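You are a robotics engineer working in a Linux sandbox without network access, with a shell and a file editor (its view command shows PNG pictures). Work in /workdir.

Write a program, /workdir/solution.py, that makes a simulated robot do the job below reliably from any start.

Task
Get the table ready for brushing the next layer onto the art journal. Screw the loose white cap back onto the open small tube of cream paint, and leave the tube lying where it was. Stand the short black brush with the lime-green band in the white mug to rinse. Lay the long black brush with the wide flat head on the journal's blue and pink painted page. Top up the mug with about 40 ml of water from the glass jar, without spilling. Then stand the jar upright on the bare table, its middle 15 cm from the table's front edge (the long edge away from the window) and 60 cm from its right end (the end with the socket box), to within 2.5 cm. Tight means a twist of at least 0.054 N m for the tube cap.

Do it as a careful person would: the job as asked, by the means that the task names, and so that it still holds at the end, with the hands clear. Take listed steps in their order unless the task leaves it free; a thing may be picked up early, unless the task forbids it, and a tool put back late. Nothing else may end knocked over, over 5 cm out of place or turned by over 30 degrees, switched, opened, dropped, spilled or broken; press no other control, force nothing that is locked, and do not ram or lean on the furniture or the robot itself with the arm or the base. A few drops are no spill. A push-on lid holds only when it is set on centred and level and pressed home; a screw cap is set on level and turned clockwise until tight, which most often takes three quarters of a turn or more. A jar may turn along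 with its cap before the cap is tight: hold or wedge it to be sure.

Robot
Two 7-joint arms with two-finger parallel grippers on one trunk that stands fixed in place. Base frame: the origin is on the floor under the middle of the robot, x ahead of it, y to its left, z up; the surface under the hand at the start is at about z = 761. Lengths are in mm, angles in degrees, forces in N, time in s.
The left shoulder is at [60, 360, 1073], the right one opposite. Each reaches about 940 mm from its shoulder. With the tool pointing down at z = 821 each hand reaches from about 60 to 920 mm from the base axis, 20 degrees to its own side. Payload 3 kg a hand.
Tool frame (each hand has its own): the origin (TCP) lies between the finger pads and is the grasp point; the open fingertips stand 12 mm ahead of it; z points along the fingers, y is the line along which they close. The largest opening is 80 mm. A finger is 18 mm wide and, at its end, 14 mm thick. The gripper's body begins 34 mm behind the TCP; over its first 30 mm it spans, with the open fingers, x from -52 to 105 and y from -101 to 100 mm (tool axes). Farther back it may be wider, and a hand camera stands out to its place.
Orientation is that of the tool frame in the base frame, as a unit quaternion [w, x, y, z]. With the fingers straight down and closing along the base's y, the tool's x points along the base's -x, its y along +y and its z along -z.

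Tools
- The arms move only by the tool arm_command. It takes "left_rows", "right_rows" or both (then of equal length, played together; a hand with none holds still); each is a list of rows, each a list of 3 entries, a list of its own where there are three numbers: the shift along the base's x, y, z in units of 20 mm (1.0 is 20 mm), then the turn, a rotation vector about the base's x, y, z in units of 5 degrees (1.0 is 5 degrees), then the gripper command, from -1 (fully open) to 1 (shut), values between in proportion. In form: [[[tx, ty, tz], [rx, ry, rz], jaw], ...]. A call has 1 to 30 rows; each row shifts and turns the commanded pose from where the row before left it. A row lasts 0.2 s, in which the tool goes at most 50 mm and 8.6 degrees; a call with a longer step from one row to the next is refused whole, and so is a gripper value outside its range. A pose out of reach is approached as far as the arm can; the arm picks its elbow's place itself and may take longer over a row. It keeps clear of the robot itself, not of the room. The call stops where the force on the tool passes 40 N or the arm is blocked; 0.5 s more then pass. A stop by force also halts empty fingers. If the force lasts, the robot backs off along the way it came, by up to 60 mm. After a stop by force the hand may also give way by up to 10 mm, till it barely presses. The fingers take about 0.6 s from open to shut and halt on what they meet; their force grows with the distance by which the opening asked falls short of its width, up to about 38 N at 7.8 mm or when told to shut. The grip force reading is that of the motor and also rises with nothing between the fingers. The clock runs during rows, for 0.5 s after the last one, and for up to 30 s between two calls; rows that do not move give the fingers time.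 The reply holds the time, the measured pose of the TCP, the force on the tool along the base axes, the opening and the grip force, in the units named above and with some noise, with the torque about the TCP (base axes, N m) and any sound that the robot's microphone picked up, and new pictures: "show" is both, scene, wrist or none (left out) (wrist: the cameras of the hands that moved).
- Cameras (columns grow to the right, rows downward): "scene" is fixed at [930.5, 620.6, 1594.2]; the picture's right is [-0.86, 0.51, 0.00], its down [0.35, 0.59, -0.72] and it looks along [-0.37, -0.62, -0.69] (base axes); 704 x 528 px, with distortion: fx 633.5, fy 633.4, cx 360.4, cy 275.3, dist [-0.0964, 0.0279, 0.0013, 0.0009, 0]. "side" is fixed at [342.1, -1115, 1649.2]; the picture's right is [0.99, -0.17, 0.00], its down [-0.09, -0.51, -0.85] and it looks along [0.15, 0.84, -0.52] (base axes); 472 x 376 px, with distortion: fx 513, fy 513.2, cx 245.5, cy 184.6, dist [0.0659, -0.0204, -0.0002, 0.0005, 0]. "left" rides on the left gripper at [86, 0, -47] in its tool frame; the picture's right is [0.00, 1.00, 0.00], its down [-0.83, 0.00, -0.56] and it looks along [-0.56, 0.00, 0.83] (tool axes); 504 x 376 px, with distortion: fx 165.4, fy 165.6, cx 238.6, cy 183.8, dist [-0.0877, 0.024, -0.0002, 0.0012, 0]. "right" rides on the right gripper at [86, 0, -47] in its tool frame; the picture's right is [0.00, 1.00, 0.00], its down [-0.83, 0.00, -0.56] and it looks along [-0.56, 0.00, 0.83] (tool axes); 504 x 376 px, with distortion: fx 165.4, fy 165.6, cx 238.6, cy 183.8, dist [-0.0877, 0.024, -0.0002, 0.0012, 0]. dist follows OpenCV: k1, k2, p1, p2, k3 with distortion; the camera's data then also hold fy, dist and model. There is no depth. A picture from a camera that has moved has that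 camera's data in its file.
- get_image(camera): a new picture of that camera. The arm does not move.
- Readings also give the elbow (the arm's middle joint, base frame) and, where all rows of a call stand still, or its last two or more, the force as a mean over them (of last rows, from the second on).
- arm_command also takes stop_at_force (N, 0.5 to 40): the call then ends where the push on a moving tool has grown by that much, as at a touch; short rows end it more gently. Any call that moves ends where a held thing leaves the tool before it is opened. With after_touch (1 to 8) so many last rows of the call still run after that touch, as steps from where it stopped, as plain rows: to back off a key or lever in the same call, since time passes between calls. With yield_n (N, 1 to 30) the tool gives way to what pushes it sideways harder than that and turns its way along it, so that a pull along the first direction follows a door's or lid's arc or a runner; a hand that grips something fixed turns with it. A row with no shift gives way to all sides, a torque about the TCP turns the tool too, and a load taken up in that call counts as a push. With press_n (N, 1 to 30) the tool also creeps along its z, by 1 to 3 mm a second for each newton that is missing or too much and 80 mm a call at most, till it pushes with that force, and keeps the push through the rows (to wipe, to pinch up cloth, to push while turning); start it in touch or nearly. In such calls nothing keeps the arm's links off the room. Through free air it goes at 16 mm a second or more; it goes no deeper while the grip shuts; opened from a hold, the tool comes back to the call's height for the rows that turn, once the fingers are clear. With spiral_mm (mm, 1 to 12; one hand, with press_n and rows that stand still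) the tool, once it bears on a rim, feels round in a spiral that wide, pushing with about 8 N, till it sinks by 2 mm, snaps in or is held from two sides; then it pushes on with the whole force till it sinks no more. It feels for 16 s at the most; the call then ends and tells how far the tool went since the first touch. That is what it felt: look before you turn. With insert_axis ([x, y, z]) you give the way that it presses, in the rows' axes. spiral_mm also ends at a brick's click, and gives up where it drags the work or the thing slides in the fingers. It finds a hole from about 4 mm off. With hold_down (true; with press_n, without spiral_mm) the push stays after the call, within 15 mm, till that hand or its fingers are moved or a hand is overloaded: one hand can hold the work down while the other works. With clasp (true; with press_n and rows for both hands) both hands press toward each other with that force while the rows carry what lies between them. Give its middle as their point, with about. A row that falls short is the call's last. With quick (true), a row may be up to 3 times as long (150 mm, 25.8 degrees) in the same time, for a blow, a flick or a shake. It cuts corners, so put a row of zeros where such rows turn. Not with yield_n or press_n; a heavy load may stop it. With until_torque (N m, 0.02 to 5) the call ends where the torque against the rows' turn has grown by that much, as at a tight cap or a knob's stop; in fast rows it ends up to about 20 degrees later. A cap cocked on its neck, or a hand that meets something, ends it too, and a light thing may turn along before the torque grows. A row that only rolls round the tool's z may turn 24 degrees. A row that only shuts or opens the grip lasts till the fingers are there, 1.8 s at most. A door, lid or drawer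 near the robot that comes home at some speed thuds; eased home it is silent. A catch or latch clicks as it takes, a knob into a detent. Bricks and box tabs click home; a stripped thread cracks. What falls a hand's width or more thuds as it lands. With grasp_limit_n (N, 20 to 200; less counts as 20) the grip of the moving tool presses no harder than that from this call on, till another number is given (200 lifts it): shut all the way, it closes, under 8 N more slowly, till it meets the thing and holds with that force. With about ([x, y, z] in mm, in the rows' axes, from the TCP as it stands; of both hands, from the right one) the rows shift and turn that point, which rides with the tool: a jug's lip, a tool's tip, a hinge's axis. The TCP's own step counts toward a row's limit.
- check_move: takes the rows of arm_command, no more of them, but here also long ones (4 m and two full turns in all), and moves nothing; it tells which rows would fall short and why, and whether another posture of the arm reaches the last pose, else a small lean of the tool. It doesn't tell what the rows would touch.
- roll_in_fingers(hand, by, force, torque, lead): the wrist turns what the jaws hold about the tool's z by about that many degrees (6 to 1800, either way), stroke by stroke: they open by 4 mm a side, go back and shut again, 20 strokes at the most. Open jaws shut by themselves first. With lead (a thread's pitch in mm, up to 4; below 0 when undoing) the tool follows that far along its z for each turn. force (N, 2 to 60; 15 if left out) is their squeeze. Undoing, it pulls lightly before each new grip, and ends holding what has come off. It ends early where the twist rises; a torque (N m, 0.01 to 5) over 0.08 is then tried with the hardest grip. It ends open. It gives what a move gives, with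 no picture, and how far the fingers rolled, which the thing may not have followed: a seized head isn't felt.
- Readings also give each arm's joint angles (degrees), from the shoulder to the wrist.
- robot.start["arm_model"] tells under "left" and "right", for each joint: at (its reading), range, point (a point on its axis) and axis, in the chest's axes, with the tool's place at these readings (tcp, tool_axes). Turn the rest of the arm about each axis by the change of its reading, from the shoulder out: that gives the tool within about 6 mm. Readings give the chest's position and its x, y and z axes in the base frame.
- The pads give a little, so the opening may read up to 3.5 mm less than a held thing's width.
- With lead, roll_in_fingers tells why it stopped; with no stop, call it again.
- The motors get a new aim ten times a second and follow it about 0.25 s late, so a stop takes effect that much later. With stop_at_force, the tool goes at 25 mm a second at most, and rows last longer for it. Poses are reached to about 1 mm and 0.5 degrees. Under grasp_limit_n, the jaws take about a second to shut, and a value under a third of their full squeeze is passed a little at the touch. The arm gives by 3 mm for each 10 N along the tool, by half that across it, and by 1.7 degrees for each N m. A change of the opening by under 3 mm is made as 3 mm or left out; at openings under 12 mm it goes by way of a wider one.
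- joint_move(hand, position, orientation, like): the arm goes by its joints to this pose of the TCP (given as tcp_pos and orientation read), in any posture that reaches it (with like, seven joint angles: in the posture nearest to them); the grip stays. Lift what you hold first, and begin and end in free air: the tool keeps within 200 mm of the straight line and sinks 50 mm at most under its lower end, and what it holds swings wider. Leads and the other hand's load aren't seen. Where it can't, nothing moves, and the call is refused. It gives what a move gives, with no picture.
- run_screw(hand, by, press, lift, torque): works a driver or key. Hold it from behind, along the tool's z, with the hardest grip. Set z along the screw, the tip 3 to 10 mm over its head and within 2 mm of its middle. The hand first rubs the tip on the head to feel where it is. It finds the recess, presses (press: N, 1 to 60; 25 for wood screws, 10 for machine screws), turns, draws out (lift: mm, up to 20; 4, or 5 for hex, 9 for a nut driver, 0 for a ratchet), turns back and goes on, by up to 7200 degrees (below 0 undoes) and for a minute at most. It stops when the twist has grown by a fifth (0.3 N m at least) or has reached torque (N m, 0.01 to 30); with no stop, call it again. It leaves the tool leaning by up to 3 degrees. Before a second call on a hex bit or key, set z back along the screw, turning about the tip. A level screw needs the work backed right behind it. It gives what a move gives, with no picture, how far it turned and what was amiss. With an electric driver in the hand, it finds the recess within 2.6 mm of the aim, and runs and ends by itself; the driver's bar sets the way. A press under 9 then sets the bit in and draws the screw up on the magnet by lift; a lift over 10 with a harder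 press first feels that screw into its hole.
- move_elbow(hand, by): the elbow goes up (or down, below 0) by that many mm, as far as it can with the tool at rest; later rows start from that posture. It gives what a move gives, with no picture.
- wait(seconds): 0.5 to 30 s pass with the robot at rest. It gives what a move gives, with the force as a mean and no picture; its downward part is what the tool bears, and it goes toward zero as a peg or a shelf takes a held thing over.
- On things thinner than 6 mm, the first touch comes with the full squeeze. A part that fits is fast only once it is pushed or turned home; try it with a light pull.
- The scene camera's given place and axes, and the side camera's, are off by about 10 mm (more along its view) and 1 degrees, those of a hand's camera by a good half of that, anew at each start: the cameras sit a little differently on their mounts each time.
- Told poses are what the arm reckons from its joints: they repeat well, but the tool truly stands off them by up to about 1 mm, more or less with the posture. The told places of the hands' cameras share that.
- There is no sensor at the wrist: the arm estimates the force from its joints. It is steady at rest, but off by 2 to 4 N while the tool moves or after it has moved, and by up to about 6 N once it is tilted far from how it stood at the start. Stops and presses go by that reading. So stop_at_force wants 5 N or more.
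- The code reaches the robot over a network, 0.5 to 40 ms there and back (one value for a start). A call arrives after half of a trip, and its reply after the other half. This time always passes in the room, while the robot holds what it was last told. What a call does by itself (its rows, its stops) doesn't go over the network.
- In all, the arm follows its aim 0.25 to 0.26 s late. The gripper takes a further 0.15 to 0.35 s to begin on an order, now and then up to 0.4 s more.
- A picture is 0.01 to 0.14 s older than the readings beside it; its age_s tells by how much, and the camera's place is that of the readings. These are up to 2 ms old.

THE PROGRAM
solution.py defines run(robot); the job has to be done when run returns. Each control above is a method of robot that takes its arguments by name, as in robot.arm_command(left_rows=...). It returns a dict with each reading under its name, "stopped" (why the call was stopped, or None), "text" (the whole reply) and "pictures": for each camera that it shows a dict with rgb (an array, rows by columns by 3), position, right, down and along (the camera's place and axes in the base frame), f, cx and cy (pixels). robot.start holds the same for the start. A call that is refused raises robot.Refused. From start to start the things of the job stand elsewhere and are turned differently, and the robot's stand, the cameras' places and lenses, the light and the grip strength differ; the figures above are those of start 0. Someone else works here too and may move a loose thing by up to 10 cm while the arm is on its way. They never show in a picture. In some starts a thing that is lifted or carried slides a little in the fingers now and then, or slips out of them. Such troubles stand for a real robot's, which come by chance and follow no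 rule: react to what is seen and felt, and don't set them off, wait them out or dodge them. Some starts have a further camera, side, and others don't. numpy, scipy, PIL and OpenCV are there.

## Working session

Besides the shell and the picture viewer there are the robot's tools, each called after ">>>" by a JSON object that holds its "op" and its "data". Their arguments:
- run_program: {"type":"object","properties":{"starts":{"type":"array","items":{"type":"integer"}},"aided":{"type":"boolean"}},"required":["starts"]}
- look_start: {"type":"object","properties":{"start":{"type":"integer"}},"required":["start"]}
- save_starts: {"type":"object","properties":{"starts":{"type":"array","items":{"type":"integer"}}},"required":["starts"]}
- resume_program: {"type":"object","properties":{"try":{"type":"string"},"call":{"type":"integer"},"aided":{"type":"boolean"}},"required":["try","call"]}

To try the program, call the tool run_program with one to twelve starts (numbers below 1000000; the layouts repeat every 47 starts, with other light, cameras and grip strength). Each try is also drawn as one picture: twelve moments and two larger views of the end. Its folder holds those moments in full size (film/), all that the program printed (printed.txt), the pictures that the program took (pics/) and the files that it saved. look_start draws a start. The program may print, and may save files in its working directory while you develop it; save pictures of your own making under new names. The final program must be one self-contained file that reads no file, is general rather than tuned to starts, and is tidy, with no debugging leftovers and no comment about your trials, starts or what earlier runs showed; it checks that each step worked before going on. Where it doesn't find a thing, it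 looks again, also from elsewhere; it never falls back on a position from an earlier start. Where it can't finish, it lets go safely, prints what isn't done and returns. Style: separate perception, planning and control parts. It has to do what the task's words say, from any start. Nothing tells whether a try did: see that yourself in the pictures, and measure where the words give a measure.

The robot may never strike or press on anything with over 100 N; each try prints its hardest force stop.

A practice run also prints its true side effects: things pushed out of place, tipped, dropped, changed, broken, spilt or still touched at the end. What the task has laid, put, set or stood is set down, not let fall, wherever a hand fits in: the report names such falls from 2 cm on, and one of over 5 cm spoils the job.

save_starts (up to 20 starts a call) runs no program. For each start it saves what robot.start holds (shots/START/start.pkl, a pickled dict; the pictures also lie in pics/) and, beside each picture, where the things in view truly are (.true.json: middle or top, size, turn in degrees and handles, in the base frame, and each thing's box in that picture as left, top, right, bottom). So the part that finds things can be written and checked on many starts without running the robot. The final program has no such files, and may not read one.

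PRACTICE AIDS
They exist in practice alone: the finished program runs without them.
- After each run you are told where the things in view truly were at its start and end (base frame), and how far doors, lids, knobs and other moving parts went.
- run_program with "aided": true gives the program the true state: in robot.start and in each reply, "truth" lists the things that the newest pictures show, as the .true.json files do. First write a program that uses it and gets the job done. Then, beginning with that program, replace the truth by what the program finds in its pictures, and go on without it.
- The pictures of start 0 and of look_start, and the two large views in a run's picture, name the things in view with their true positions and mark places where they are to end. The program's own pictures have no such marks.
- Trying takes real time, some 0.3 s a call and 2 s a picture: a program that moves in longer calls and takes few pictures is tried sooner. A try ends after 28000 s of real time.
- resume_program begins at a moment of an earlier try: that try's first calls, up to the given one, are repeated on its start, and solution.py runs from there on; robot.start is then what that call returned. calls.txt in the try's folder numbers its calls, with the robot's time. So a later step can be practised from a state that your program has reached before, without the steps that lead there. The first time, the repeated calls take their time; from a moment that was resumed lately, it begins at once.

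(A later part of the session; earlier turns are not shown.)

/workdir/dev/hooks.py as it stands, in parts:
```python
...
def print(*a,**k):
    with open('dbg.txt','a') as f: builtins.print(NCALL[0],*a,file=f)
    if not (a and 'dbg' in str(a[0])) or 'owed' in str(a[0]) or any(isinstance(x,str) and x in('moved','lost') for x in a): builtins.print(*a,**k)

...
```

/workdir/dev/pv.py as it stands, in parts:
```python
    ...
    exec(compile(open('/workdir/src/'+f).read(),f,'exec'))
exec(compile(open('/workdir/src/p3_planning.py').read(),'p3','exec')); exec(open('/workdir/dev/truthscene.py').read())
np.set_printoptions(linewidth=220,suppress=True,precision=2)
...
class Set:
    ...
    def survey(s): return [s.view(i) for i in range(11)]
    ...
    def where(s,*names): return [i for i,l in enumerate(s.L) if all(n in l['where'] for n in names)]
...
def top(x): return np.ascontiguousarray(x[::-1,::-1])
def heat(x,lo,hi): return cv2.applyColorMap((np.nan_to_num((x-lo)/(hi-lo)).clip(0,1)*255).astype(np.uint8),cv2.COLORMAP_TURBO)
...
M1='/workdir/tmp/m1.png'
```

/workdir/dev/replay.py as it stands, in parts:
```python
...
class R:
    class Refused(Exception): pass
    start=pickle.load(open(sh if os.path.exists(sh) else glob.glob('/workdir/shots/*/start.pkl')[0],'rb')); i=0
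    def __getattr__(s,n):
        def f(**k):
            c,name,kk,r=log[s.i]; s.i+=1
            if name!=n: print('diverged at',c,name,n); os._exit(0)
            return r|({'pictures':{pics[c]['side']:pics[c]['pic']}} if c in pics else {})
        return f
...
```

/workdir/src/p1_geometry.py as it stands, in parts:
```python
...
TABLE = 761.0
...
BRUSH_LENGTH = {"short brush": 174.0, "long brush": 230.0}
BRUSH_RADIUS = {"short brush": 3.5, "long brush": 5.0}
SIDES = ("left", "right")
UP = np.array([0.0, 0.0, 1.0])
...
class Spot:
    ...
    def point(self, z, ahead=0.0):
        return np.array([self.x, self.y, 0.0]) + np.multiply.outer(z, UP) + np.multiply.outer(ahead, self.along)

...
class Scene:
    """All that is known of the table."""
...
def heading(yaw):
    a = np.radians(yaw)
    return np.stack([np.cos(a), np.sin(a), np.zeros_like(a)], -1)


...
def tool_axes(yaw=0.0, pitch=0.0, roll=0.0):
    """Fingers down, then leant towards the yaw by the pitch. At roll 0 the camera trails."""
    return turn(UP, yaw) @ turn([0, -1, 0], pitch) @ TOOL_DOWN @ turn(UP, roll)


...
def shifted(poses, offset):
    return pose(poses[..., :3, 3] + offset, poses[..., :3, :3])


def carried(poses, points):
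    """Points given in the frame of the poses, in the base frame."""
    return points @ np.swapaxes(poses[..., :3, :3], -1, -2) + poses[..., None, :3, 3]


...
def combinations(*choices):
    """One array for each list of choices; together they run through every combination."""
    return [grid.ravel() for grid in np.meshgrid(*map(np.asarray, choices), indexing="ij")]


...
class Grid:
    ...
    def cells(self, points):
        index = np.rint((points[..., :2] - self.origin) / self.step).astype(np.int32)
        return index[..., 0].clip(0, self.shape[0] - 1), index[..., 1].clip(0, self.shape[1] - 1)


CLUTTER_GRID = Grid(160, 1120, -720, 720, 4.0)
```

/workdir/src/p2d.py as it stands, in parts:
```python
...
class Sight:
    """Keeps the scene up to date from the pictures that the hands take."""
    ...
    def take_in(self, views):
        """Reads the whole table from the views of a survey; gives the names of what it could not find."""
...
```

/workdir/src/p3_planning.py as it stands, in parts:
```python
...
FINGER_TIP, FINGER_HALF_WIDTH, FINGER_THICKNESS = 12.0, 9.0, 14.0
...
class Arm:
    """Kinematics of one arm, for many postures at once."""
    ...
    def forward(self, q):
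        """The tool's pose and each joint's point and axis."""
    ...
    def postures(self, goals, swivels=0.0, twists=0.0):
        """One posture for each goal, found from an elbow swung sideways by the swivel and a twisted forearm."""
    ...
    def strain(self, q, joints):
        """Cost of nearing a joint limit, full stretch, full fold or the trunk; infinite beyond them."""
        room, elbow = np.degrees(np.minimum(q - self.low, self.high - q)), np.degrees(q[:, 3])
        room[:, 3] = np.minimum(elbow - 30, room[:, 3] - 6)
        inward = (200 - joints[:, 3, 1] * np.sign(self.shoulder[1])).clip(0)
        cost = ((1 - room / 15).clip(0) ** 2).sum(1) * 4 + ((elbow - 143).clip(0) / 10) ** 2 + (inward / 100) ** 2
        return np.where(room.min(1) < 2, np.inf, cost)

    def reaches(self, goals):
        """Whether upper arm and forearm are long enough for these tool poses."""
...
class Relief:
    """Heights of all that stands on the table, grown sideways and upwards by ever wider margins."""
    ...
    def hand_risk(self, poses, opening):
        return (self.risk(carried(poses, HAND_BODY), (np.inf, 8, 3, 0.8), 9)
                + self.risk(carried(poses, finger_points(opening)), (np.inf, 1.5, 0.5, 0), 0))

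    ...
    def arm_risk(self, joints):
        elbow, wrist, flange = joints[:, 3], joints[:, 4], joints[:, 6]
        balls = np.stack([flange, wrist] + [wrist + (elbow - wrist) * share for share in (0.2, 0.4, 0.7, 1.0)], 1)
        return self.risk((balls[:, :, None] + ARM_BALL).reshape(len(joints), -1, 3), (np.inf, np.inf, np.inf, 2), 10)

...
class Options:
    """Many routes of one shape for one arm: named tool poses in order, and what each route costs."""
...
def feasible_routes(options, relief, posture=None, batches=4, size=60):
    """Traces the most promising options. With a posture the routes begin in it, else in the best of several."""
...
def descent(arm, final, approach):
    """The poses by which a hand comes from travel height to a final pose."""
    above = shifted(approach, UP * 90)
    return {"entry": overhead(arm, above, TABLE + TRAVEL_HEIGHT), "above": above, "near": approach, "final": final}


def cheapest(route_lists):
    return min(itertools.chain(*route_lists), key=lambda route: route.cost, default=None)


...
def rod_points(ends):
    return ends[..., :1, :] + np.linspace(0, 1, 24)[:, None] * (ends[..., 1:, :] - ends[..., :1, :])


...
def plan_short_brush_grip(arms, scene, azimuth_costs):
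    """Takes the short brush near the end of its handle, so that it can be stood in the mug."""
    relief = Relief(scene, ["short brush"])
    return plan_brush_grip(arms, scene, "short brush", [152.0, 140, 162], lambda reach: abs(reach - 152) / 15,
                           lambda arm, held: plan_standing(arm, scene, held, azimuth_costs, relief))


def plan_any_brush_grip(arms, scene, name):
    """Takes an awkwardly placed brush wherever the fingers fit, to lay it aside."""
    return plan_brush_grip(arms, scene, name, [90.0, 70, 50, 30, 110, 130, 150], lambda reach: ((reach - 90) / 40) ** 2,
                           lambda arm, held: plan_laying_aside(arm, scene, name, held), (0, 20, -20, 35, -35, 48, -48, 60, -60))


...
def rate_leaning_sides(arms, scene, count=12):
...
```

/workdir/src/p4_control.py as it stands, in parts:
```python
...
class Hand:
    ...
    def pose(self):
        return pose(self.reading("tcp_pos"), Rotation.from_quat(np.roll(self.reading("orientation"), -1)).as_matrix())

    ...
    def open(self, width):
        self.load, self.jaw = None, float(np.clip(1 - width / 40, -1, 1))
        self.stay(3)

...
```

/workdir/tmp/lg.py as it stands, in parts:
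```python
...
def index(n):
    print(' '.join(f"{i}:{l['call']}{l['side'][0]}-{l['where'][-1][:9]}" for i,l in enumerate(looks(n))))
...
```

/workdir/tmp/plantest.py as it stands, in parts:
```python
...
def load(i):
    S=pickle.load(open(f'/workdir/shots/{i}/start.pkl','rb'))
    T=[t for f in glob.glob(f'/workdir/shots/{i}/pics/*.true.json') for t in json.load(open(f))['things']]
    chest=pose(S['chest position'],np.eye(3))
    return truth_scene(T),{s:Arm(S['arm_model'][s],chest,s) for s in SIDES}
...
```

View /workdir/tmp/m1.png

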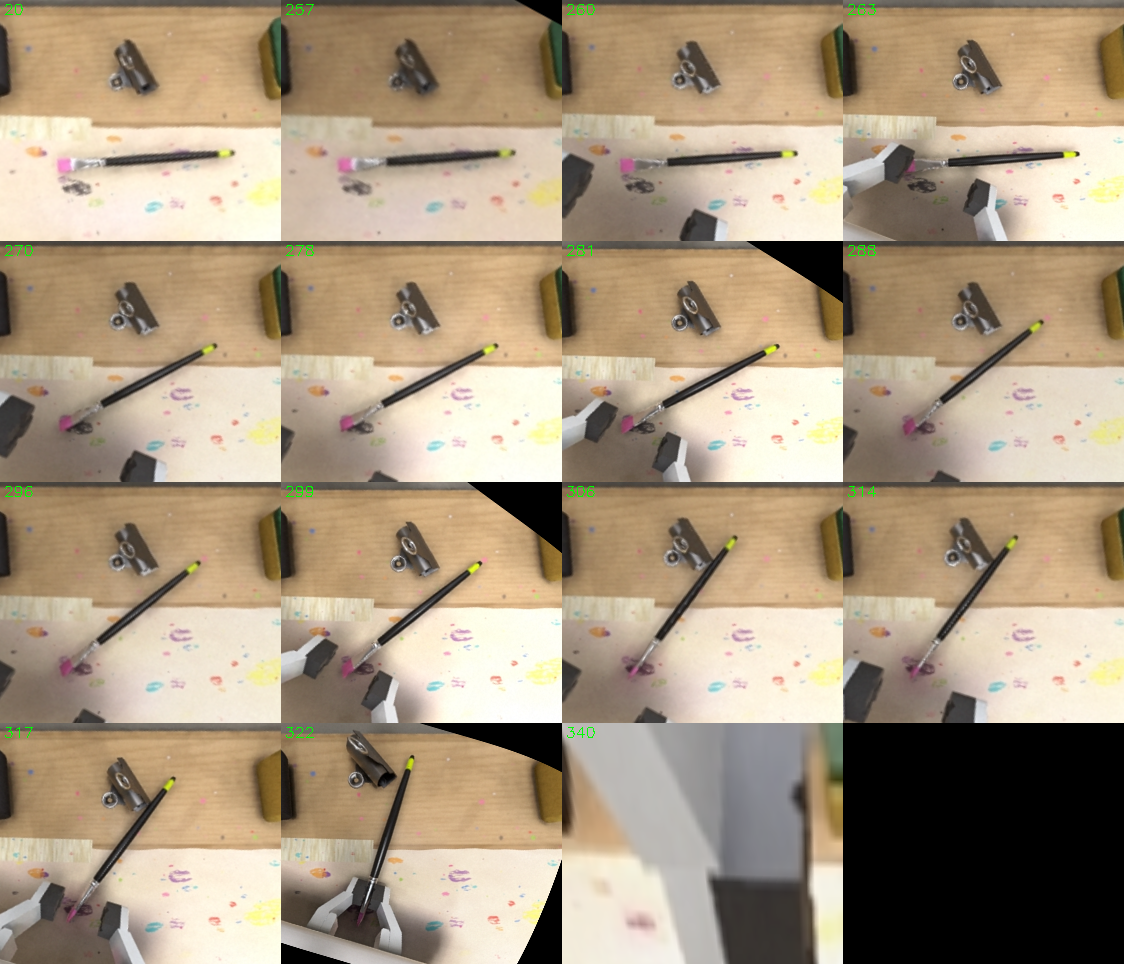

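```bash
cd /workdir && ls dev; sed -n 286,345p src/p3_planning.py; sed -n 19,256p src/p4_control.py
```

```text
base.py
cam.py
hooks.py
kin.py
pv.py
replay.py
stub.py
truthscene.py

def eased_steps(path, shift, spin):
    """Poses along straight lines through the path, at most this far apart, with a gentle start and end."""
    poses = []
    for a, b in zip(path, path[1:]):
        length = max(np.linalg.norm(part) / most for part, most in zip(difference(a, b), (shift, spin)))
        pace = np.ones(int(length) + 1 + 2 * (length > 2))
        pace[[0, -1]] = 0.5
        poses += [between(a, b, share) for share in np.cumsum(pace) / pace.sum()]
    return poses


def parking_pose(arm):
    outward = np.sign(arm.shoulder[1])
    return pose(arm.shoulder * [1, 1, 0] + [290, 170 * outward, TABLE + TRAVEL_HEIGHT + 20], tool_axes(20 * outward))


def overhead(arm, poses, height):
    """Easy poses at the given height, from which the hand can come down to these poses."""
    offset = poses[..., :3, 3] - arm.shoulder
    distance = np.linalg.norm(offset[..., :2], axis=-1, keepdims=True)
    position = arm.shoulder + offset * distance.clip(330, 700) / distance
    position[..., 2] = height
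    fingers = poses[..., :3, 2]
    lean = np.degrees(np.arccos((-fingers[..., 2]).clip(-1, 1)))
    return pose(position, turn(unit(np.cross(UP, fingers)), 0.4 * lean) @ poses[..., :3, :3])


def descent(arm, final, approach):
    """The poses by which a hand comes from travel height to a final pose."""
    above = shifted(approach, UP * 90)
    return {"entry": overhead(arm, above, TABLE + TRAVEL_HEIGHT), "above": above, "near": approach, "final": final}


def cheapest(route_lists):
    return min(itertools.chain(*route_lists), key=lambda route: route.cost, default=None)


def with_sequel(routes, kind_of, sequel):
    """The route that is cheapest together with the one that the sequel, a planner, finds to follow it."""
    best, tried = None, set()
    for route in sorted(routes, key=lambda route: route.cost):
        if kind_of(route) in tried:
            continue
        if len(tried) > (12 if best else 40) or best and route.cost + 1 > best.cost:
            break
        tried.add(kind_of(route))
        following = sequel(route)
        if following and (best is None or route.cost + following.cost < best.cost):
            best = replace(route, cost=route.cost + following.cost)
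    return best


def posture_kind(route, stage):
    return route.side, *np.degrees(route.postures[stage]) // 20


def waiting_pose(scene):
    """Where the right hand waits with the cap, low over the bare table."""
    return pose([scene.jar_goal.x + 25, -190, TABLE + 55], tool_axes(40))
class Mishap(Exception):
    """Something went otherwise than planned; the step may be tried again."""


class Refusal(Mishap):
    """The robot did not accept a call, and nothing has moved."""


@dataclass
class Load:
    """What a hand holds: its width, where it sits in the hand, how it looked there and whether it has slid far."""
    name: str
    width: float
    held: np.ndarray = None
    first_view: View = None
    slid: bool = False


class Hand:
    """One arm with its gripper and camera."""

    def __init__(self, robot, readings, side):
        self.robot, self.readings, self.side = robot, readings, side
        chest = pose(readings["chest position"], np.transpose(readings["chest axes"]))
        self.arm = Arm(readings["arm_model"][side], chest, side)
        self.jaw = -1.0
        self.load = None
        self.parked = False

    def reading(self, name):
        return np.asarray(self.readings[f"{self.side}_{name}"], float)

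    @property
    def pose(self):
        return pose(self.reading("tcp_pos"), Rotation.from_quat(np.roll(self.reading("orientation"), -1)).as_matrix())

    @property
    def posture(self):
        return np.radians(self.reading("joint angles"))

    @property
    def width(self):
        return float(self.reading("grip_width"))

    def call(self, control, **arguments):
        try:
            reply = getattr(self.robot, control)(**arguments)
        except self.robot.Refused as refusal:
            raise Refusal(f"{control} was refused: {refusal}") from refusal
        self.readings.update(reply)
        if "left the tool" in (reply.get("stopped") or ""):
            self.readings.update(self.robot.wait(seconds=1.5))
            self.check_load()
            raise Mishap(reply["stopped"])
        self.check_load()
        return reply

    def check_load(self):
        """Notices a load that has left the fingers, or that they have caught again where it is narrower."""
        load = self.load
        if load and self.width < 0.6 * load.width - 1:
            self.load = None
            raise Mishap(f"the {load.name} slipped out of the fingers")
        if load and self.width < load.width - 6:
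            self.load = replace(load, width=self.width, slid=True)
            raise Mishap(f"the {load.name} slid in the fingers")

    def command(self, rows, **options):
        return self.call("arm_command", **{f"{self.side}_rows": rows}, **options)["stopped"]

    def stay(self, count, **options):
        return self.command([[[0, 0, 0], [0, 0, 0], self.jaw]] * count, **options)

    def rows_through(self, poses):
        poses = np.array([self.pose, *poses])
        return [[(shift / 20).tolist(), (spin / 5).tolist(), self.jaw] for shift, spin in zip(*difference(poses[:-1], poses[1:]))]

    def can_play(self, poses):
        return "every row is in reach" in self.call("check_move", **{f"{self.side}_rows": self.rows_through(poses)})["text"]

    def play(self, poses, **options):
        """Goes through the poses, one in each row; gives the reason if it was stopped."""
        self.parked, rows = False, self.rows_through(poses)
        for first in range(0, len(rows), 30):
            stopped = self.command(rows[first:first + 30], **options)
            if stopped:
                return stopped
        return None

    def glide(self, *goals, shift=45.0, spin=8.0):
        """Goes along straight lines through the goals, by at most this shift and spin in a row."""
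        stopped = self.play(eased_steps([self.pose, *goals], shift, spin))
        miss, twist = map(np.linalg.norm, difference(self.pose, goals[-1]))
        if stopped or miss > 12 or twist > 5:
            raise Mishap(stopped or f"the {self.side} hand fell short of its goal")

    def feel(self, goal, slow, force=6.0):
        """Goes to the goal, slowly for the last part, and stops at a touch. Gives the distance that was left."""
        shift = difference(self.pose, goal)[0]
        stages = [(shifted(goal, -unit(shift) * slow), 5.0)] if np.linalg.norm(shift) > slow + 3 else []
        for stage, step in stages + [(goal, 1.5)]:
            if self.play(eased_steps([self.pose, stage], step, 2.0), stop_at_force=force):
                break
        return float(difference(self.pose, goal)[0] @ unit(shift))

    def move_joints(self, goal, posture=None):
        self.parked = False
        posture = self.arm.postures(goal[None])[0][0] if posture is None else posture
        stopped = self.call("joint_move", hand=self.side, position=goal[:3, 3].tolist(), like=np.degrees(posture).tolist(),
                            orientation=np.roll(Rotation.from_matrix(goal[:3, :3]).as_quat(), 1).tolist())["stopped"]
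        if stopped:
            raise Mishap(stopped)

    def swing(self, goal, posture=None):
        """Goes by the joints to a pose at travel height; where there is no direct way, by the parking pose."""
        try:
            self.move_joints(goal, posture)
        except Refusal:
            self.move_joints(parking_pose(self.arm))
            self.move_joints(goal, posture)

    def open(self, width):
        self.load, self.jaw = None, float(np.clip(1 - width / 40, -1, 1))
        self.stay(3)

    def shut(self, limit=GENTLE_GRIP):
        self.jaw = 1.0
        if self.stay(3, grasp_limit_n=limit):
            self.stay(3)

    def let_go(self):
        """Lowers what is held till it rests on something, and opens."""
        self.feel(shifted(self.pose, UP * (TABLE + FINGER_TIP - self.pose[2, 3])), slow=10)
        self.open(80)

    def rise(self):
        """Goes up clear of all things, straight or else away from the shoulder, then to travel height."""
        for slant in (0.0, 0.4):
            here = self.pose
            if here[2, 3] < TABLE + TRAVEL_HEIGHT - 20:
                outward = heading(yaw_of(here[:3, 3] - self.arm.shoulder))
                clear = shifted(here, (UP + slant * outward) * max(0.0, TABLE + 220 - here[2, 3]))
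                self.play(eased_steps([here, clear, overhead(self.arm, clear, TABLE + TRAVEL_HEIGHT)], 45.0, 8.0))
            if self.pose[2, 3] > TABLE + TRAVEL_HEIGHT - 60:
                return
        raise Mishap(f"the {self.side} hand could not rise")

    def park(self):
        if not self.parked:
            self.rise()
            self.swing(parking_pose(self.arm))
            self.parked = True

    def picture(self, pause):
        self.call("wait", seconds=pause)
        return self.robot.get_image(camera=self.side)["pictures"][self.side]


class Job:
    """The steps of the task. Each checks its result, and can be begun anew after a mishap."""

    def __init__(self, robot):
        readings = dict(robot.start)
        self.hands = {side: Hand(robot, readings, side) for side in SIDES}
        self.arms = {side: hand.arm for side, hand in self.hands.items()}
        self.scene = Scene()
        self.sight = Sight(self.scene)
        self.tube_home = None
        self.first_volume = None
        self.swivel_allowed = 2.15

    def persist(self, step):
        """Tries a step until it is done; after a mishap all is put down and the table is surveyed again."""
        for attempt in range(ATTEMPTS):
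            try:
                if attempt or not self.scene.things:
                    self.put_all_down()
                    self.survey()
                step()
                return True
            except (Mishap, ValueError) as mishap:
                print(f"trouble: {mishap}")
        return False

    def finish(self):
        """Leaves both hands empty and clear of the table."""
        for remaining in range(TRIES, -1, -1):
            try:
                if remaining > 1:
                    self.put_all_down()
                for hand in self.hands.values():
                    if hand.load:
                        hand.let_go()
                    hand.park()
                return
            except (Mishap, ValueError) as mishap:
                print(f"trouble: {mishap}")

    def put_all_down(self):
        ways = {"cap": self.put_cap_down, "tube": self.put_tube_home, "jar": self.put_jar_at_goal,
                "short brush": self.lay_brush_aside, "long brush": self.lay_brush_aside}
        for hand in (self.hands["right"], self.hands["left"]):
            if hand.load:
                ways[hand.load.name](hand)

    # ---- looking and getting there

    def look(self, hand, pause=0.5):
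        picture = hand.picture(pause)
        view = self.sight.view(hand.side, picture, hand.pose, hand.width)
        if hand.load and hand.load.name in BRUSH_LENGTH:
            view.blank(carried(hand.pose, brush_hull(hand.load.name, hand.load.held)))
        return view

    def survey(self):
        views = []
        for tour in (SURVEY, SECOND_SURVEY):
            for side, stops in tour.items():
                views += self.look_around(self.hands[side], stops)
            missing = self.sight.take_in(views)
            if not missing:
                return
        raise Mishap("not found: " + ", ".join(missing))

    def look_around(self, hand, stops):
        self.make_way_for(hand)
        views = []
        for x, y, yaw, pitch, roll in stops:
            goal = pose([x, y, TABLE + SURVEY_HEIGHT], tool_axes(yaw, pitch, roll))
            if not views or roll:
                hand.rise()
                hand.swing(overhead(hand.arm, goal, TABLE + TRAVEL_HEIGHT))
            if not views:
                hand.open(80)
            hand.glide(goal)
            views.append(self.look(hand))
        return views
```

```bash
cd /workdir && cat src/p2d.py; grep -n "def tool_axes" -A8 src/p1_geometry.py; grep -n "CLUTTER_GRID" src/*.py | head
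```

```text
def find_neck(views, guess):
    """The tip of the upright tube's neck, where a dot of paint lies in a white ring."""
    def score(tips, _=None):
        dot, white = (np.array([view.colours(tips[:, None] + ring(radius, 0, 12)) @ YELLOW for view in views]) for radius in (1.5, 4.3))
        return np.nan_to_num(np.tanh(dot - white)).mean((0, 2))

    across = np.arange(-12, 12.1, 1.5)
    tips = guess + points_at(across, across, np.arange(-21, 12.1, 1.5))
    tip = climb(score, tips[score(tips).argmax()], [1, 1, 1], (0.8, 0.4, 0.2))
    return tip if score(tip[None])[0] > 0.45 else None


def standing_frames(mug, stances):
    """Frames of the short brush in the mug, given the side on which it leans on the rim and the place of its tip."""
    rim = mug.point(TABLE + MUG_HEIGHT) + heading(stances[:, 0]) * (MUG_BORE - 4)
    tip = mug.point(TABLE + MUG_FLOOR + 3) + heading(stances[:, 0]) * stances[:, 1:2] + heading(stances[:, 0] + 90) * stances[:, 2:]
    down = unit(tip - rim)
    level = unit(np.cross(UP, down))
    return pose(tip - down * BRUSH_LENGTH["short brush"] / 2, np.stack([down, level, np.cross(down, level)], -1))


def find_standing_brush(views, mug, least_score):
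    """The tip and the end of the short brush as it leans in the mug, if it is there."""
    def score(stances, spread):
        return evidence(views, lambda eye, gap: lime_band_cues(eye, gap, -30, 0.0), standing_frames(mug, stances), spread)[0]

    stances = np.stack(combinations(np.arange(0.0, 360, 6), np.arange(-38, 1, 9.5), np.arange(-27, 28, 9)), -1)
    stances = stances[np.hypot(stances[:, 1], stances[:, 2]) < MUG_BORE + 2]
    fits = np.array([climb(score, stances[i], [2, 2, 2], (1.5, 0.7)) for i in np.argsort(-score(stances, 3.0))[:6]])
    scores = score(fits, 0.0)
    ends = carried(standing_frames(mug, fits)[scores.argmax()], np.outer([0.5, -0.5], X_AXIS) * BRUSH_LENGTH["short brush"])
    return ends if scores.max() > least_score else None


def band_has_shifted(before, after):
    """Whether the lime band of the pinched short brush shows elsewhere between the fingers than it did before."""
    def band_row(view):
        window = view.outline_mask(carried(view.tool, points_at([-36, 36], [-4, 4], [-4, 16])))
        lime = window * ((view.raw - view.camera.cast) @ LIME)
        rows = np.nonzero(lime > max(0.7, lime.max() / 2))[0]
        return rows.mean() if len(rows) > 5 else np.nan

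    return abs(np.nan_to_num(band_row(after)) - band_row(before)) > 4


def find_held_jar(view, held):
    """The tool's pose in the frame of the jar, which may have slid between the pads, from the bright rings of its neck."""
    def frames(slides):
        return view.tool @ shifted(np.linalg.inv(held), slides)

    def score(slides, spread):
        return evidence([view], glass_ring_cues, frames(slides), spread)[0]

    slides = points_at(np.arange(-24, 24.1, 1.5), 0, np.arange(-12, 12.1, 1.5))
    fits = np.array([climb(score, start, [1, 0.5, 1], (1.0, 0.5, 0.25)) for start in (np.zeros(3), slides[score(slides, 1.0).argmax()])])
    scores = score(fits, 0.0) - [0, 0.03]
    return np.linalg.inv(frames(fits)[scores.argmax()]) @ view.tool if scores.max() > 0.25 else held


def water_level(view, spot):
    """How high the water stands in the jar, seen from above; None if its outline is not clear.

    The jar's rings tell how far off it is. The water is a green disc with a dark edge.
    """
    def rings(shifts, spread):
        return evidence([view], glass_ring_cues, pose(spot.point(TABLE) + shifts, np.eye(3)), spread)[0]

    def outline(shifts, _=None):
        inner, edge, beside, outer = (view.colours(base + shifts[:, None] + ring(WATER_RADIUS + offset, 0, 72))
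                                      for offset in (-1.2, -0.45, 0.45, 1.5))
        green_within, green_without = (np.tanh(4 * colours @ GREEN + 1.2) for colours in (inner, outer))
        return np.nan_to_num(np.tanh(5 * (edge - beside) @ DARK).clip(0) + (green_within - green_without) / 2).mean(1)

    base = spot.point(TABLE) + climb(rings, np.zeros(3), [1, 1, 1], (1.0, 0.5, 0.25, 0.12))
    across = np.arange(-1.5, 1.6, 0.5)
    shifts = points_at(across, across, np.arange(25, 88.1, 1))
    best = climb(outline, shifts[outline(shifts).argmax()], [0.5, 0.5, 1], (0.4, 0.2, 0.1))
    return float(best[2]) if outline(best[None])[0] > 0.5 else None


class Sight:
    """Keeps the scene up to date from the pictures that the hands take."""
    WORK_AREA = Grid(290, 1080, -560, 560, 2.0)

    def __init__(self, scene):
        self.scene = scene
        self.cameras = {side: Camera() for side in SIDES}

    def view(self, side, picture, tool, opening):
        return View(self.cameras[side], picture, tool, opening)

    def take_in(self, views):
        """Reads the whole table from the views of a survey; gives the names of what it could not find."""
        scene, things = self.scene, {}
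        if scene.clutter is None:
            calibrate(views)
            balance_colours(views)
        scene.standing_brush = None
        for name, looks in LOOKS.items():
            if name == "cap" and scene.capped or name == "short brush" and scene.standing_brush is not None:
                continue
            page = things.get("page")
            things[name], score = best_fit(views, name, spots_on_table(views, name, self.WORK_AREA, page, 8), page)
            if score < looks.least_score:
                return [name]
            if name == "mug":
                things[name] = replace(things[name], yaw=handle_direction(views, things[name]))
                scene.standing_brush = find_standing_brush(views, things[name], 0.35)
        scene.jar_goal = scene.jar_goal or find_jar_goal(views, things["page"])
        if scene.jar_goal is None:
            return ["the table's edges"]
        scene.things = things
        scene.clutter = find_clutter(views, scene)
        return []

    def follow(self, name, views):
        """Updates a thing from ever newer views, and the tall things near it; tells whether the thing is still to be seen."""
        for other in {"mug", "jar"} & set(self.scene.things) - {name}:
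            self.relocate(other, views[-1], 0.45)
        found = self.relocate(name, views[-1], LOOKS[name].least_score)
        if found == "in place":
            spot, score = fitted(views, name, self.scene.things[name], self.scene.things["page"])
            if score > LOOKS[name].least_score:
                self.put(name, spot)
        return found != "lost"

    def relocate(self, name, view, least_score):
        """Checks a thing against one view, and looks round for it where its known place fits less than well."""
        known, page = self.scene.things[name], self.scene.things["page"]
        if share_seen([view], name, known, page) < 0.5:
            return "hidden"
        score = fitted([view], name, known, page)[1]
        if score < least_score + 0.1:
            spot, better = best_fit([view], name, spots_nearby([view], name, known, page), page)
            if better > max(score + 0.2, least_score) and share_seen([view], name, spot, page) > 0.6:
                self.put(name, spot)
                return "moved"
        return "in place" if score > 0.6 * least_score else "lost"

    def put(self, name, spot):
        scene, known = self.scene, self.scene.things[name]
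        if LOOKS[name].round or name == "page":
            spot = replace(spot, yaw=known.yaw + (name == "page") * wrap(2 * (spot.yaw - known.yaw)) / 2)
        if name == "mug" and scene.standing_brush is not None:
            scene.standing_brush = scene.standing_brush + spot.point(0.0) - known.point(0.0)
        scene.things[name] = spot
108:def tool_axes(yaw=0.0, pitch=0.0, roll=0.0):
109-    """Fingers down, then leant towards the yaw by the pitch. At roll 0 the camera trails."""
110-    return turn(UP, yaw) @ turn([0, -1, 0], pitch) @ TOOL_DOWN @ turn(UP, roll)
111-
112-
113-def pose(position, axes):
114-    position = np.asarray(position, float)
115-    result = np.zeros(np.broadcast_shapes(position.shape[:-1], axes.shape[:-2]) + (4, 4))
116-    result[..., :3, :3], result[..., :3, 3], result[..., 3, 3] = axes, position, 1.0
src/p1_geometry.py:187:CLUTTER_GRID = Grid(160, 1120, -720, 720, 4.0)
src/p2c.py:64:        points = CLUTTER_GRID.points(TABLE + z)
src/p2c.py:85:    things, cells = scene.things, CLUTTER_GRID.points(0)[..., :2]
src/p3_planning.py:125:        clutter = 0 * self.height if scene.clutter is None else scene.clutter[CLUTTER_GRID.cells(self.xy)]
```

```bash
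cd /workdir && cp -r src tmp/src_bak37 && cat tmp/ed.py; cat > tmp/rake.py <<'E'
def plan_raking(arms, scene, name):
    """Draws a brush that lies across the limit of reach nearer, with the spread fingers set down behind it."""
    brush, relief, opening = scene.things[name], Relief(scene, [name]), 60.0
    side, pitch, roll, along, distance = combinations([90.0, -90], [15.0, 22, 30, 37, 44], [0.0, 180], [0.0, -15, 15, -30, 30], [70.0, 40])
    outward, axes = heading(brush.yaw + side), tool_axes(brush.yaw + side, pitch, roll)
    heels = (np.array([[x, 0, FINGER_TIP] for x in (-FINGER_HALF_WIDTH, FINGER_HALF_WIDTH)]) @ np.swapaxes(axes, 1, 2))
    heel = heels[np.arange(len(heels)), heels[..., 2].argmin(1)]
    finals = pose(brush.point(TABLE + 0.8, along) + outward * 12 - heel, axes)
    drawn = shifted(finals, -outward * distance[:, None])
    rod = rod_points(brush.point(TABLE + BRUSH_RADIUS[name], np.array([0.5, -0.5]) * BRUSH_LENGTH[name]))
    cost = (pitch / 25) ** 2 + np.abs(along) / 15 + (70 - distance) / 20
    return cheapest(feasible_routes(
        Options(arm, descent(arm, finals, shifted(finals, UP * 40)) | {"drawn": drawn, "lifted": shifted(drawn, UP * 110)},
                np.where(((finals[:, :3, 3] - arm.shoulder) * outward).sum(1) > 0, cost, np.inf), opening, "final",
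                carried(np.linalg.inv(finals), rod), ("final", "drawn"), {"pitch": pitch, "along": along, "d": distance, "roll": roll}), relief, size=100)
        for arm in arms.values())
E
cat > tmp/t71.py <<'E'
import sys; sys.path.insert(0,'/workdir/dev')
from pv import *
exec(open('/workdir/tmp/rake.py').read())
S=Set('37_77')
sc=Scene(); si=Sight(sc); si.cameras=S.cams
V=S.survey(); sc.clutter=None
print(si.take_in(V))
st=pickle.load(open(sorted(glob.glob('/workdir/shots/*/start.pkl'))[0],'rb'))
chest=pose(st["chest position"], np.transpose(st["chest axes"]))
arms={s:Arm(st['arm_model'][s],chest,s) for s in SIDES}
pickle.dump((sc.things,sc.clutter,sc.jar_goal),open('/workdir/tmp/sc77.pkl','wb')) if 0 else None
r=plan_raking(arms,sc,'short brush'); print(r and (r.side,r.cost,r.notes,r.poses['final'][:3,3],np.degrees(r.postures['final'])))
r=plan_any_brush_grip(arms,sc,'short brush'); print(r and (r.side,r.cost,r.notes['shape']))
g=CLUTTER_GRID; c=g.cells(np.array([[1028,212,0.],[1034,202,0]])); print(sc.clutter[c])
b=sc.things['short brush']; sides=rate_leaning_sides(arms,sc)
for d in (20,40,55,70,90):
    sc.things['short brush']=replace(b,x=b.x-d)
    r=plan_short_brush_grip(arms,sc,sides); print(d,r and (r.side,r.cost,r.notes['shape']),end=' ')
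    r=plan_any_brush_grip(arms,sc,'short brush'); print(r and (r.side,r.cost,r.notes['shape']))
cv2.imwrite(M1,cv2.resize(top(heat(sc.clutter,0,60)),None,fx=3,fy=3,interpolation=0))
E
python tmp/t71.py
```

```text
import sys
def sub(f,a,b,count=1):
    s=open(f).read()
    assert s.count(a)>=1,('missing',a[:70])
    assert count!=1 or s.count(a)==1,('ambiguous',a[:70])
    open(f,'w').write(s.replace(a,b))
def block(f,start,end,new):
    s=open(f).read(); assert s.count(start)==1,('start',start,s.count(start)); i=s.index(start); j=s.index(end,i+1) if end else len(s)
    open(f,'w').write(s[:i]+new+s[j:])
G,V,P,C=['/workdir/src/'+n for n in('p1_geometry.py','p2_perception.py','p3_planning.py','p4_control.py')]
[]
None
('left', np.float64(19.519518476345823), array([ 50.  , -37.  ,   0.  ,  -4.55,  60.  ]))
[0. 0.]
20 None ('left', np.float64(7.469206842845134), array([ 70.  , -37.  ,   0.  ,  -4.55,  35.  ]))
40 None ('left', np.float64(4.149046660396009), array([ 70.  , -30.  ,   0.  ,  -4.55,  20.  ]))
55 None ('left', np.float64(2.6997012224477617), array([ 70., -30.,   0.,   0.,  20.]))
70 None ('left', np.float64(1.7745870191505004), array([ 90., -22.,   0.,   0.,  20.]))
90 ('left', np.float64(5.789003832578183), array([152.  , -22.  ,   0.  ,  -4.55,   0.  ])) ('left', np.float64(0.48059122184816633), array([ 70., -12., 180.,   0.,   0.]))
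```

```bash
cd /workdir && sed -n 56,96p src/p2c.py; cat >> tmp/t71.py <<'E'
sc.things['short brush']=b; arm=arms['left']
for pitch in (22,30,37,44,50,56):
  row=[]
  for along in (0,20,40,55,70):
    best=None
    for d in np.arange(-40,60,2.0):
      axes=tool_axes(np.array([b.yaw-90]),np.array([float(pitch)]),np.array([0.]))
      heels=(np.array([[x,0,FINGER_TIP] for x in(-9,9)])@np.swapaxes(axes,1,2))[0]; heel=heels[heels[:,2].argmin()]
      f=pose(b.point(TABLE+0.8,along)+heading(b.yaw-90)*d-heel,axes[0])[None]
      q,e=arm.postures(f,np.zeros(1))
      if e[0]<0.5 and np.isfinite(arm.strain(q,arm.forward(q)[1])[0]): best=d
    row.append(best)
  print(pitch,row,Relief(sc,['short brush']).hand_risk(f,60))
E
python tmp/t71.py | tail -6
```

```text
    """
    views = [copy.copy(view) for view in views]
    for view in views:
        view.image = cv2.GaussianBlur(view.image, (0, 0), 0.6)
        for points in hidden:
            view.blank(points, 2)

    def layers(z):
        points = CLUTTER_GRID.points(TABLE + z)
        return np.array([np.where(view.sharpness(points)[..., None] > 0.16, view.colours(points), np.nan) for view in views])

    def discord(colours):
        return np.nansum(np.minimum(np.linalg.norm(colours - median_of(colours), axis=-1), 0.4), 0)

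    ground = layers(0)
    exposures = median_of((ground - median_of(ground)).reshape(len(views), -1, 3).transpose(1, 0, 2))[:, None, None]
    ground -= exposures
    heights, gains = np.arange(0.0, 100, 6), []
    for z in heights:
        raised = layers(z) - exposures + 0 * ground
        gain = (discord(ground + 0 * raised) - discord(raised)) / (np.isfinite(raised[..., 0]).sum(0) + 1)
        gain -= 0.25 * np.nan_to_num(likeness(median_of(raised), WOOD_TINT, 0.15)) * (z > 0)
        gains.append(cv2.GaussianBlur(gain.astype(np.float32), (0, 0), 1.8) - 0.0009 * z - 0.008 * (z > 0))
    best = heights[np.argmax(gains, 0)].astype(np.float32)
    return cv2.morphologyEx(cv2.medianBlur(best, 5), cv2.MORPH_OPEN, np.ones((3, 3)))


def find_clutter(views, scene):
    """The heights of whatever stands on the table besides the things of the job."""
    things, cells = scene.things, CLUTTER_GRID.points(0)[..., :2]
    heights = height_map(views, [things[name].point(TABLE) + np.vstack([ring(radius + 2, 0), ring(radius + 2, top)])
                                 for name, radius, top in (("mug", MUG_RADIUS, MUG_HEIGHT), ("jar", JAR_RADIUS, JAR_HEIGHT))])
    keep = (heights > 12) & (cells > [scene.jar_goal.x - JAR_FROM_FRONT + 40, scene.jar_goal.y - JAR_FROM_RIGHT]).all(-1)
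    for name, spot in things.items():
        if name in BRUSH_LENGTH:
            keep &= (np.abs((cells - [spot.x, spot.y]) @ turn(UP, spot.yaw)[:2, :2]) > [BRUSH_LENGTH[name] / 2 + 14, 14]).any(-1)
        elif name != "page":
            keep &= LOOKS[name].outside(cells - [spot.x, spot.y], spot.yaw) > 22
    labels, _ = ndimage.label(keep)
    keep &= (np.bincount(labels.ravel()) > 30)[labels]
    return cv2.dilate(np.where(keep, heights + 6, 0).astype(np.float32), np.ones((3, 3)))
22 [np.float64(-40.0), np.float64(-34.0), np.float64(-28.0), np.float64(-26.0), np.float64(-22.0)] [inf]
30 [np.float64(-22.0), np.float64(-16.0), np.float64(-10.0), np.float64(-8.0), np.float64(-4.0)] [inf]
37 [np.float64(-10.0), np.float64(-4.0), np.float64(0.0), np.float64(4.0), np.float64(8.0)] [inf]
44 [np.float64(-2.0), np.float64(4.0), np.float64(8.0), np.float64(12.0), np.float64(16.0)] [inf]
50 [np.float64(2.0), np.float64(8.0), np.float64(12.0), np.float64(16.0), np.float64(18.0)] [inf]
56 [np.float64(4.0), np.float64(8.0), np.float64(12.0), np.float64(16.0), np.float64(18.0)] [inf]
```

View /workdir/tmp/m1.png

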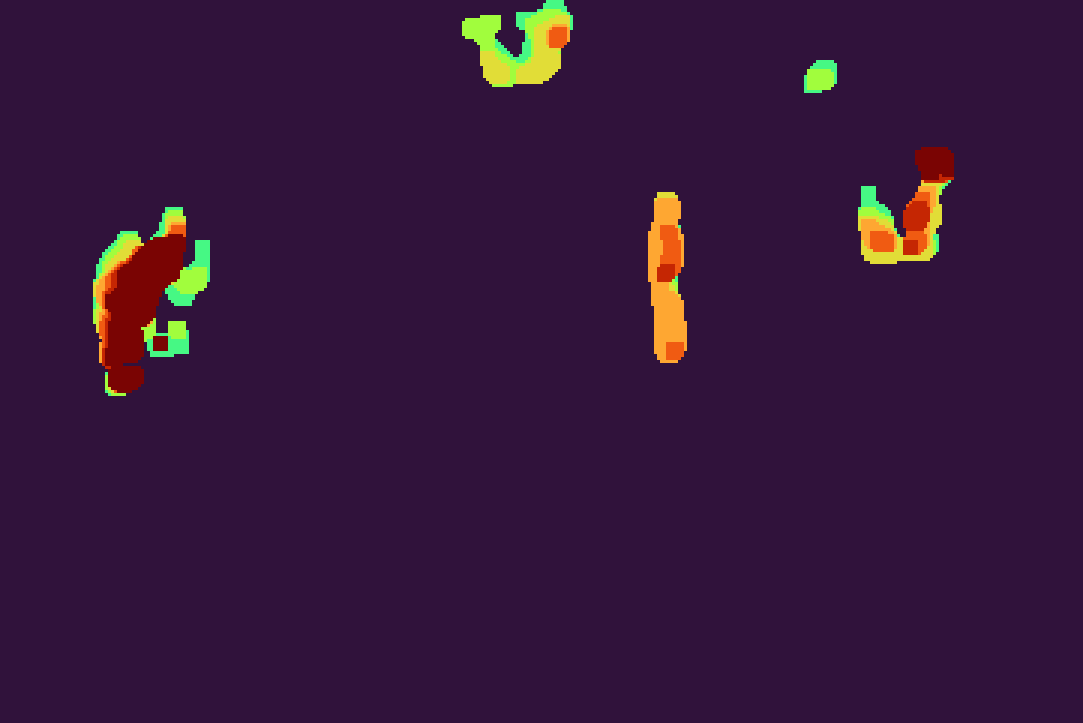

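```bash
cd /workdir && cat > tmp/rake.py <<'E'


def plan_raking(arms, scene, name):
    """Draws a brush that lies across the limit of reach nearer, with the spread fingers set down behind it."""
    brush, relief = scene.things[name], Relief(scene, [name])
    side, pitch, along, distance = combinations([90.0, -90], [15.0, 22, 30, 37, 44, 50], np.arange(-60.0, 61, 15), [90.0, 60, 30])
    outward, axes = heading(brush.yaw + side), tool_axes(brush.yaw + side, pitch, 180)
    finals = pose(brush.point(TABLE + 0.8, along) + outward * 12 - axes @ [-FINGER_HALF_WIDTH, 0, FINGER_TIP], axes)
    drawn = shifted(finals, -outward * distance[:, None])
    rod = rod_points(brush.point(TABLE + BRUSH_RADIUS[name], np.array([0.5, -0.5]) * BRUSH_LENGTH[name]))
    cost = (pitch / 25) ** 2 + np.abs(along) / 30 + (90 - distance) / 20
    return cheapest(feasible_routes(
        Options(arm, descent(arm, finals, shifted(finals, UP * 40)) | {"drawn": drawn, "lifted": shifted(drawn, UP * 110)},
                np.where(((finals[:, :3, 3] - arm.shoulder) * outward).sum(1) > 0, cost, np.inf), 80, "final",
                carried(np.linalg.inv(finals), rod), ("final", "drawn"), {"pitch": pitch, "along": along, "d": distance}), relief, size=100)
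        for arm in arms.values())
E
python - <<'E'
import re
s=open('/workdir/tmp/t71.py').read()
s=s[:s.index("g=CLUTTER_GRID")]+"print(tool_axes(0.,44.,180.)@[-9,0,12],tool_axes(0.,44.,180.)@[9,0,12])\n"
open('/workdir/tmp/t71.py','w').write(s)
E
python tmp/t71.py; sed -n 245,256p runs/037_start77/calls.txt; ls tmp/*.py | tail -100 | tr '\n' ' '; grep -l "def run" tmp/*.py | tail -5
```

```text
[]
None
('left', np.float64(19.519518476345823), array([ 50.  , -37.  ,   0.  ,  -4.55,  60.  ]))
[  1.86  -0.   -14.88] [14.81  0.   -2.38]
245 459.7 s arm_command
246 462.4 s arm_command
247 465.6 s arm_command
248 467.1 s arm_command
249 468.6 s arm_command
250 469.6 s arm_command
251 470.6 s wait
252 470.6 s get_image
253 478.4 s arm_command
254 484.0 s joint_move
255 486.4 s arm_command
256 487.4 s wait
tmp/c1.py tmp/c2.py tmp/c3.py tmp/dbg1.py tmp/e.py tmp/e1.py tmp/ed.py tmp/exp_pour.py tmp/exp_spill.py tmp/exp_topup.py tmp/fl.py tmp/ikcmp.py tmp/lg.py tmp/mont.py tmp/ov.py tmp/p3_neck.py tmp/patch.py tmp/plantest.py tmp/rake.py tmp/reach.py tmp/t1.py tmp/t10.py tmp/t11.py tmp/t12.py tmp/t13.py tmp/t14.py tmp/t15.py tmp/t16.py tmp/t17.py tmp/t18.py tmp/t19.py tmp/t2.py tmp/t20.py tmp/t21.py tmp/t22.py tmp/t23.py tmp/t24.py tmp/t25.py tmp/t26.py tmp/t27.py tmp/t28.py tmp/t3.py tmp/t30.py tmp/t31.py tmp/t32.py tmp/t33.py tmp/t34.py tmp/t35.py tmp/t36.py tmp/t37.py tmp/t38.py tmp/t39.py tmp/t4.py tmp/t40.py tmp/t41.py tmp/t42.py tmp/t43.py tmp/t44.py tmp/t45.py tmp/t46.py tmp/t47.py tmp/t48.py tmp/t49.py tmp/t5.py tmp/t50.py tmp/t51.py tmp/t52.py tmp/t53.py tmp/t54.py tmp/t55.py tmp/t56.py tmp/t57.py tmp/t58.py tmp/t59.py tmp/t6.py tmp/t60.py tmp/t61.py tmp/t62.py tmp/t63.py tmp/t64.py tmp/t65.py tmp/t66.py tmp/t67.py tmp/t7.py tmp/t70.py tmp/t71.py tmp/t8.py tmp/t9.py tmp/tab.py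 tmp/v.py tmp/x1.py tmp/exp_pour.py
tmp/lg.py
```

```bash
cd /workdir && cat > tmp/t72.py <<'E'
exec(open('/workdir/tmp/t71.py').read().split("r=plan_raking")[0])
src=open('/workdir/tmp/rake.py').read()
brush, relief = sc.things['short brush'], Relief(sc, ['short brush']); arm=arms['left']
for pitch in (37,44,50,56):
  for along in (30,45,60,75):
    for back in (12,9):
        outward,axes=heading(brush.yaw-90),tool_axes(brush.yaw-90,float(pitch),180.)
        f=pose(brush.point(TABLE+0.8,along)+outward*back-axes@[-9,0,12],axes)[None]
        o=[]
        for nm,p in descent(arm,f,shifted(f,UP*40)).items():
            q,e=arm.postures(p,np.zeros(1)); j=arm.forward(q)[1]
            o.append(f"{nm}: {arm.reaches(p)[0]:d} e{e[0]:.1f} s{arm.strain(q,j)[0]:.1f} el{np.degrees(q[0,3]):.0f} h{relief.hand_risk(p,80)[0]} a{relief.arm_risk(j)[0]}")
        print(pitch,along,back,*o[1:],sep=' | ')
E
python tmp/t72.py
```

```text
[]
37 | 30 | 12 | above: 1 e0.0 s0.0 el46 h0.0 a0.0 | near: 0 e2.7 sinf el31 h0.0 a0.0 | final: 0 e11.1 sinf el25 h0.0 a0.0
37 | 30 | 9 | above: 1 e0.0 s0.0 el48 h0.0 a0.0 | near: 0 e0.0 sinf el31 h0.0 a0.0 | final: 0 e8.5 sinf el30 h0.0 a0.0
37 | 45 | 12 | above: 1 e0.0 s0.0 el49 h0.0 a0.0 | near: 0 e0.0 s2.3 el34 h0.0 a0.0 | final: 0 e7.9 sinf el30 h0.0 a0.0
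37 | 45 | 9 | above: 1 e0.0 s0.0 el51 h0.0 a0.0 | near: 1 e0.0 s0.6 el39 h0.0 a0.0 | final: 0 e5.2 sinf el22 h0.0 a0.0
37 | 60 | 12 | above: 1 e0.0 s0.0 el52 h0.0 a0.0 | near: 1 e0.0 s0.5 el40 h0.0 a0.0 | final: 0 e4.3 sinf el27 h0.0 a0.0
37 | 60 | 9 | above: 1 e0.0 s0.0 el54 h0.0 a0.0 | near: 1 e0.0 s0.1 el43 h0.0 a0.0 | final: 0 e2.2 sinf el22 h0.0 a0.0
37 | 75 | 12 | above: 1 e0.0 s0.0 el54 h0.0 a0.0 | near: 1 e0.0 s0.0 el44 h0.0 a0.0 | final: 0 e1.9 sinf el22 h0.0 a0.0
37 | 75 | 9 | above: 1 e0.0 s0.0 el56 h0.0 a0.0 | near: 1 e0.0 s0.0 el46 h0.0 a0.0 | final: 0 e0.0 s2.2 el34 h0.0 a0.0
44 | 30 | 12 | above: 1 e0.0 s0.0 el55 h0.0 a0.0 | near: 1 e0.0 s0.1 el42 h0.0 a0.0 | final: 0 e8.6 s0.5 el40 hinf a0.0
44 | 30 | 9 | above: 1 e0.0 s0.0 el57 h0.0 a0.0 | near: 1 e0.0 s0.0 el45 h0.0 a0.0 | final: 0 e1.0 sinf el29 hinf a0.0
44 | 45 | 12 | above: 1 e0.0 s0.0 el57 h0.0 a0.0 | near: 1 e0.0 s0.0 el46 h0.0 a0.0 | final: 0 e0.3 sinf el27 hinf a0.0
44 | 45 | 9 | above: 1 e0.0 s0.0 el59 h0.0 a0.0 | near: 1 e0.0 s0.0 el48 h0.0 a0.0 | final: 1 e0.0 s1.5 el36 hinf a0.0
44 | 60 | 12 | above: 1 e0.0 s0.0 el59 h0.0 a0.0 | near: 1 e0.0 s0.0 el49 h0.0 a0.0 | final: 1 e0.0 s1.3 el37 hinf a0.0
44 | 60 | 9 | above: 1 e0.0 s0.0 el61 h0.0 a0.0 | near: 1 e0.0 s0.0 el51 h0.0 a0.0 | final: 1 e0.0 s0.3 el41 hinf a0.0
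44 | 75 | 12 | above: 1 e0.0 s0.0 el61 h0.0 a0.0 | near: 1 e0.0 s0.0 el51 h0.0 a0.0 | final: 1 e0.0 s0.3 el41 hinf a0.0
44 | 75 | 9 | above: 1 e0.0 s0.0 el63 h0.0 a0.0 | near: 1 e0.0 s0.0 el53 h0.0 a0.0 | final: 1 e0.0 s0.0 el45 hinf a0.0
50 | 30 | 12 | above: 1 e0.0 s0.0 el59 h0.0 a0.0 | near: 1 e0.0 s0.0 el47 h0.0 a0.0 | final: 0 e0.3 sinf el27 hinf a0.0
50 | 30 | 9 | above: 1 e0.0 s0.0 el61 h0.0 a0.0 | near: 1 e0.0 s0.0 el49 h0.0 a0.0 | final: 1 e0.0 s2.0 el36 hinf a0.0
50 | 45 | 12 | above: 1 e0.0 s0.0 el61 h0.0 a0.0 | near: 1 e0.0 s0.0 el50 h0.0 a0.0 | final: 1 e0.0 s1.6 el37 hinf a0.0
50 | 45 | 9 | above: 1 e0.0 s0.0 el63 h0.0 a0.0 | near: 1 e0.0 s0.0 el52 h0.0 a0.0 | final: 1 e0.0 s0.4 el41 hinf a0.0
50 | 60 | 12 | above: 1 e0.0 s0.0 el63 h0.0 a0.0 | near: 1 e0.0 s0.0 el52 h0.0 a0.0 | final: 1 e0.0 s0.4 el42 hinf a0.0
50 | 60 | 9 | above: 1 e0.0 s0.0 el65 h0.0 a0.0 | near: 1 e0.0 s0.0 el54 h0.0 a0.0 | final: 1 e0.0 s0.0 el45 hinf a0.0
50 | 75 | 12 | above: 1 e0.0 s0.0 el65 h0.0 a0.0 | near: 1 e0.0 s0.0 el54 h0.0 a0.0 | final: 1 e0.0 s0.0 el45 hinf a0.0
50 | 75 | 9 | above: 1 e0.0 s0.0 el66 h0.0 a0.0 | near: 1 e0.0 s0.0 el56 h0.0 a0.0 | final: 1 e0.0 s0.0 el47 hinf a0.0
56 | 30 | 12 | above: 1 e0.0 s0.0 el62 h0.0 a0.0 | near: 1 e0.0 s0.0 el48 h0.0 a0.0 | final: 0 e0.0 sinf el31 hinf ainf
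56 | 30 | 9 | above: 1 e0.0 s0.0 el63 h0.0 a0.0 | near: 1 e0.0 s0.0 el51 h0.0 a0.0 | final: 1 e0.0 s2.4 el38 hinf ainf
56 | 45 | 12 | above: 1 e0.0 s0.0 el64 h0.0 a0.0 | near: 1 e0.0 s0.0 el51 h0.0 a0.0 | final: 1 e0.0 s2.2 el38 hinf ainf
56 | 45 | 9 | above: 1 e0.0 s0.0 el65 h0.0 a0.0 | near: 1 e0.0 s0.0 el53 h0.0 a0.0 | final: 1 e0.0 s1.0 el42 hinf ainf
56 | 60 | 12 | above: 1 e0.0 s0.0 el65 h0.0 a0.0 | near: 1 e0.0 s0.0 el53 h0.0 a0.0 | final: 1 e0.0 s1.0 el42 hinf ainf
56 | 60 | 9 | above: 1 e0.0 s0.0 el67 h0.0 a0.0 | near: 1 e0.0 s0.0 el55 h0.0 a0.0 | final: 1 e0.0 s0.5 el45 hinf ainf
56 | 75 | 12 | above: 1 e0.0 s0.0 el67 h0.0 a0.0 | near: 1 e0.0 s0.0 el55 h0.0 a0.0 | final: 1 e0.0 s0.4 el45 hinf ainf
56 | 75 | 9 | above: 1 e0.0 s0.0 el68 h0.0 a0.0 | near: 1 e0.0 s0.0 el57 h0.0 a0.0 | final: 1 e0.0 s0.3 el47 hinf ainf
```

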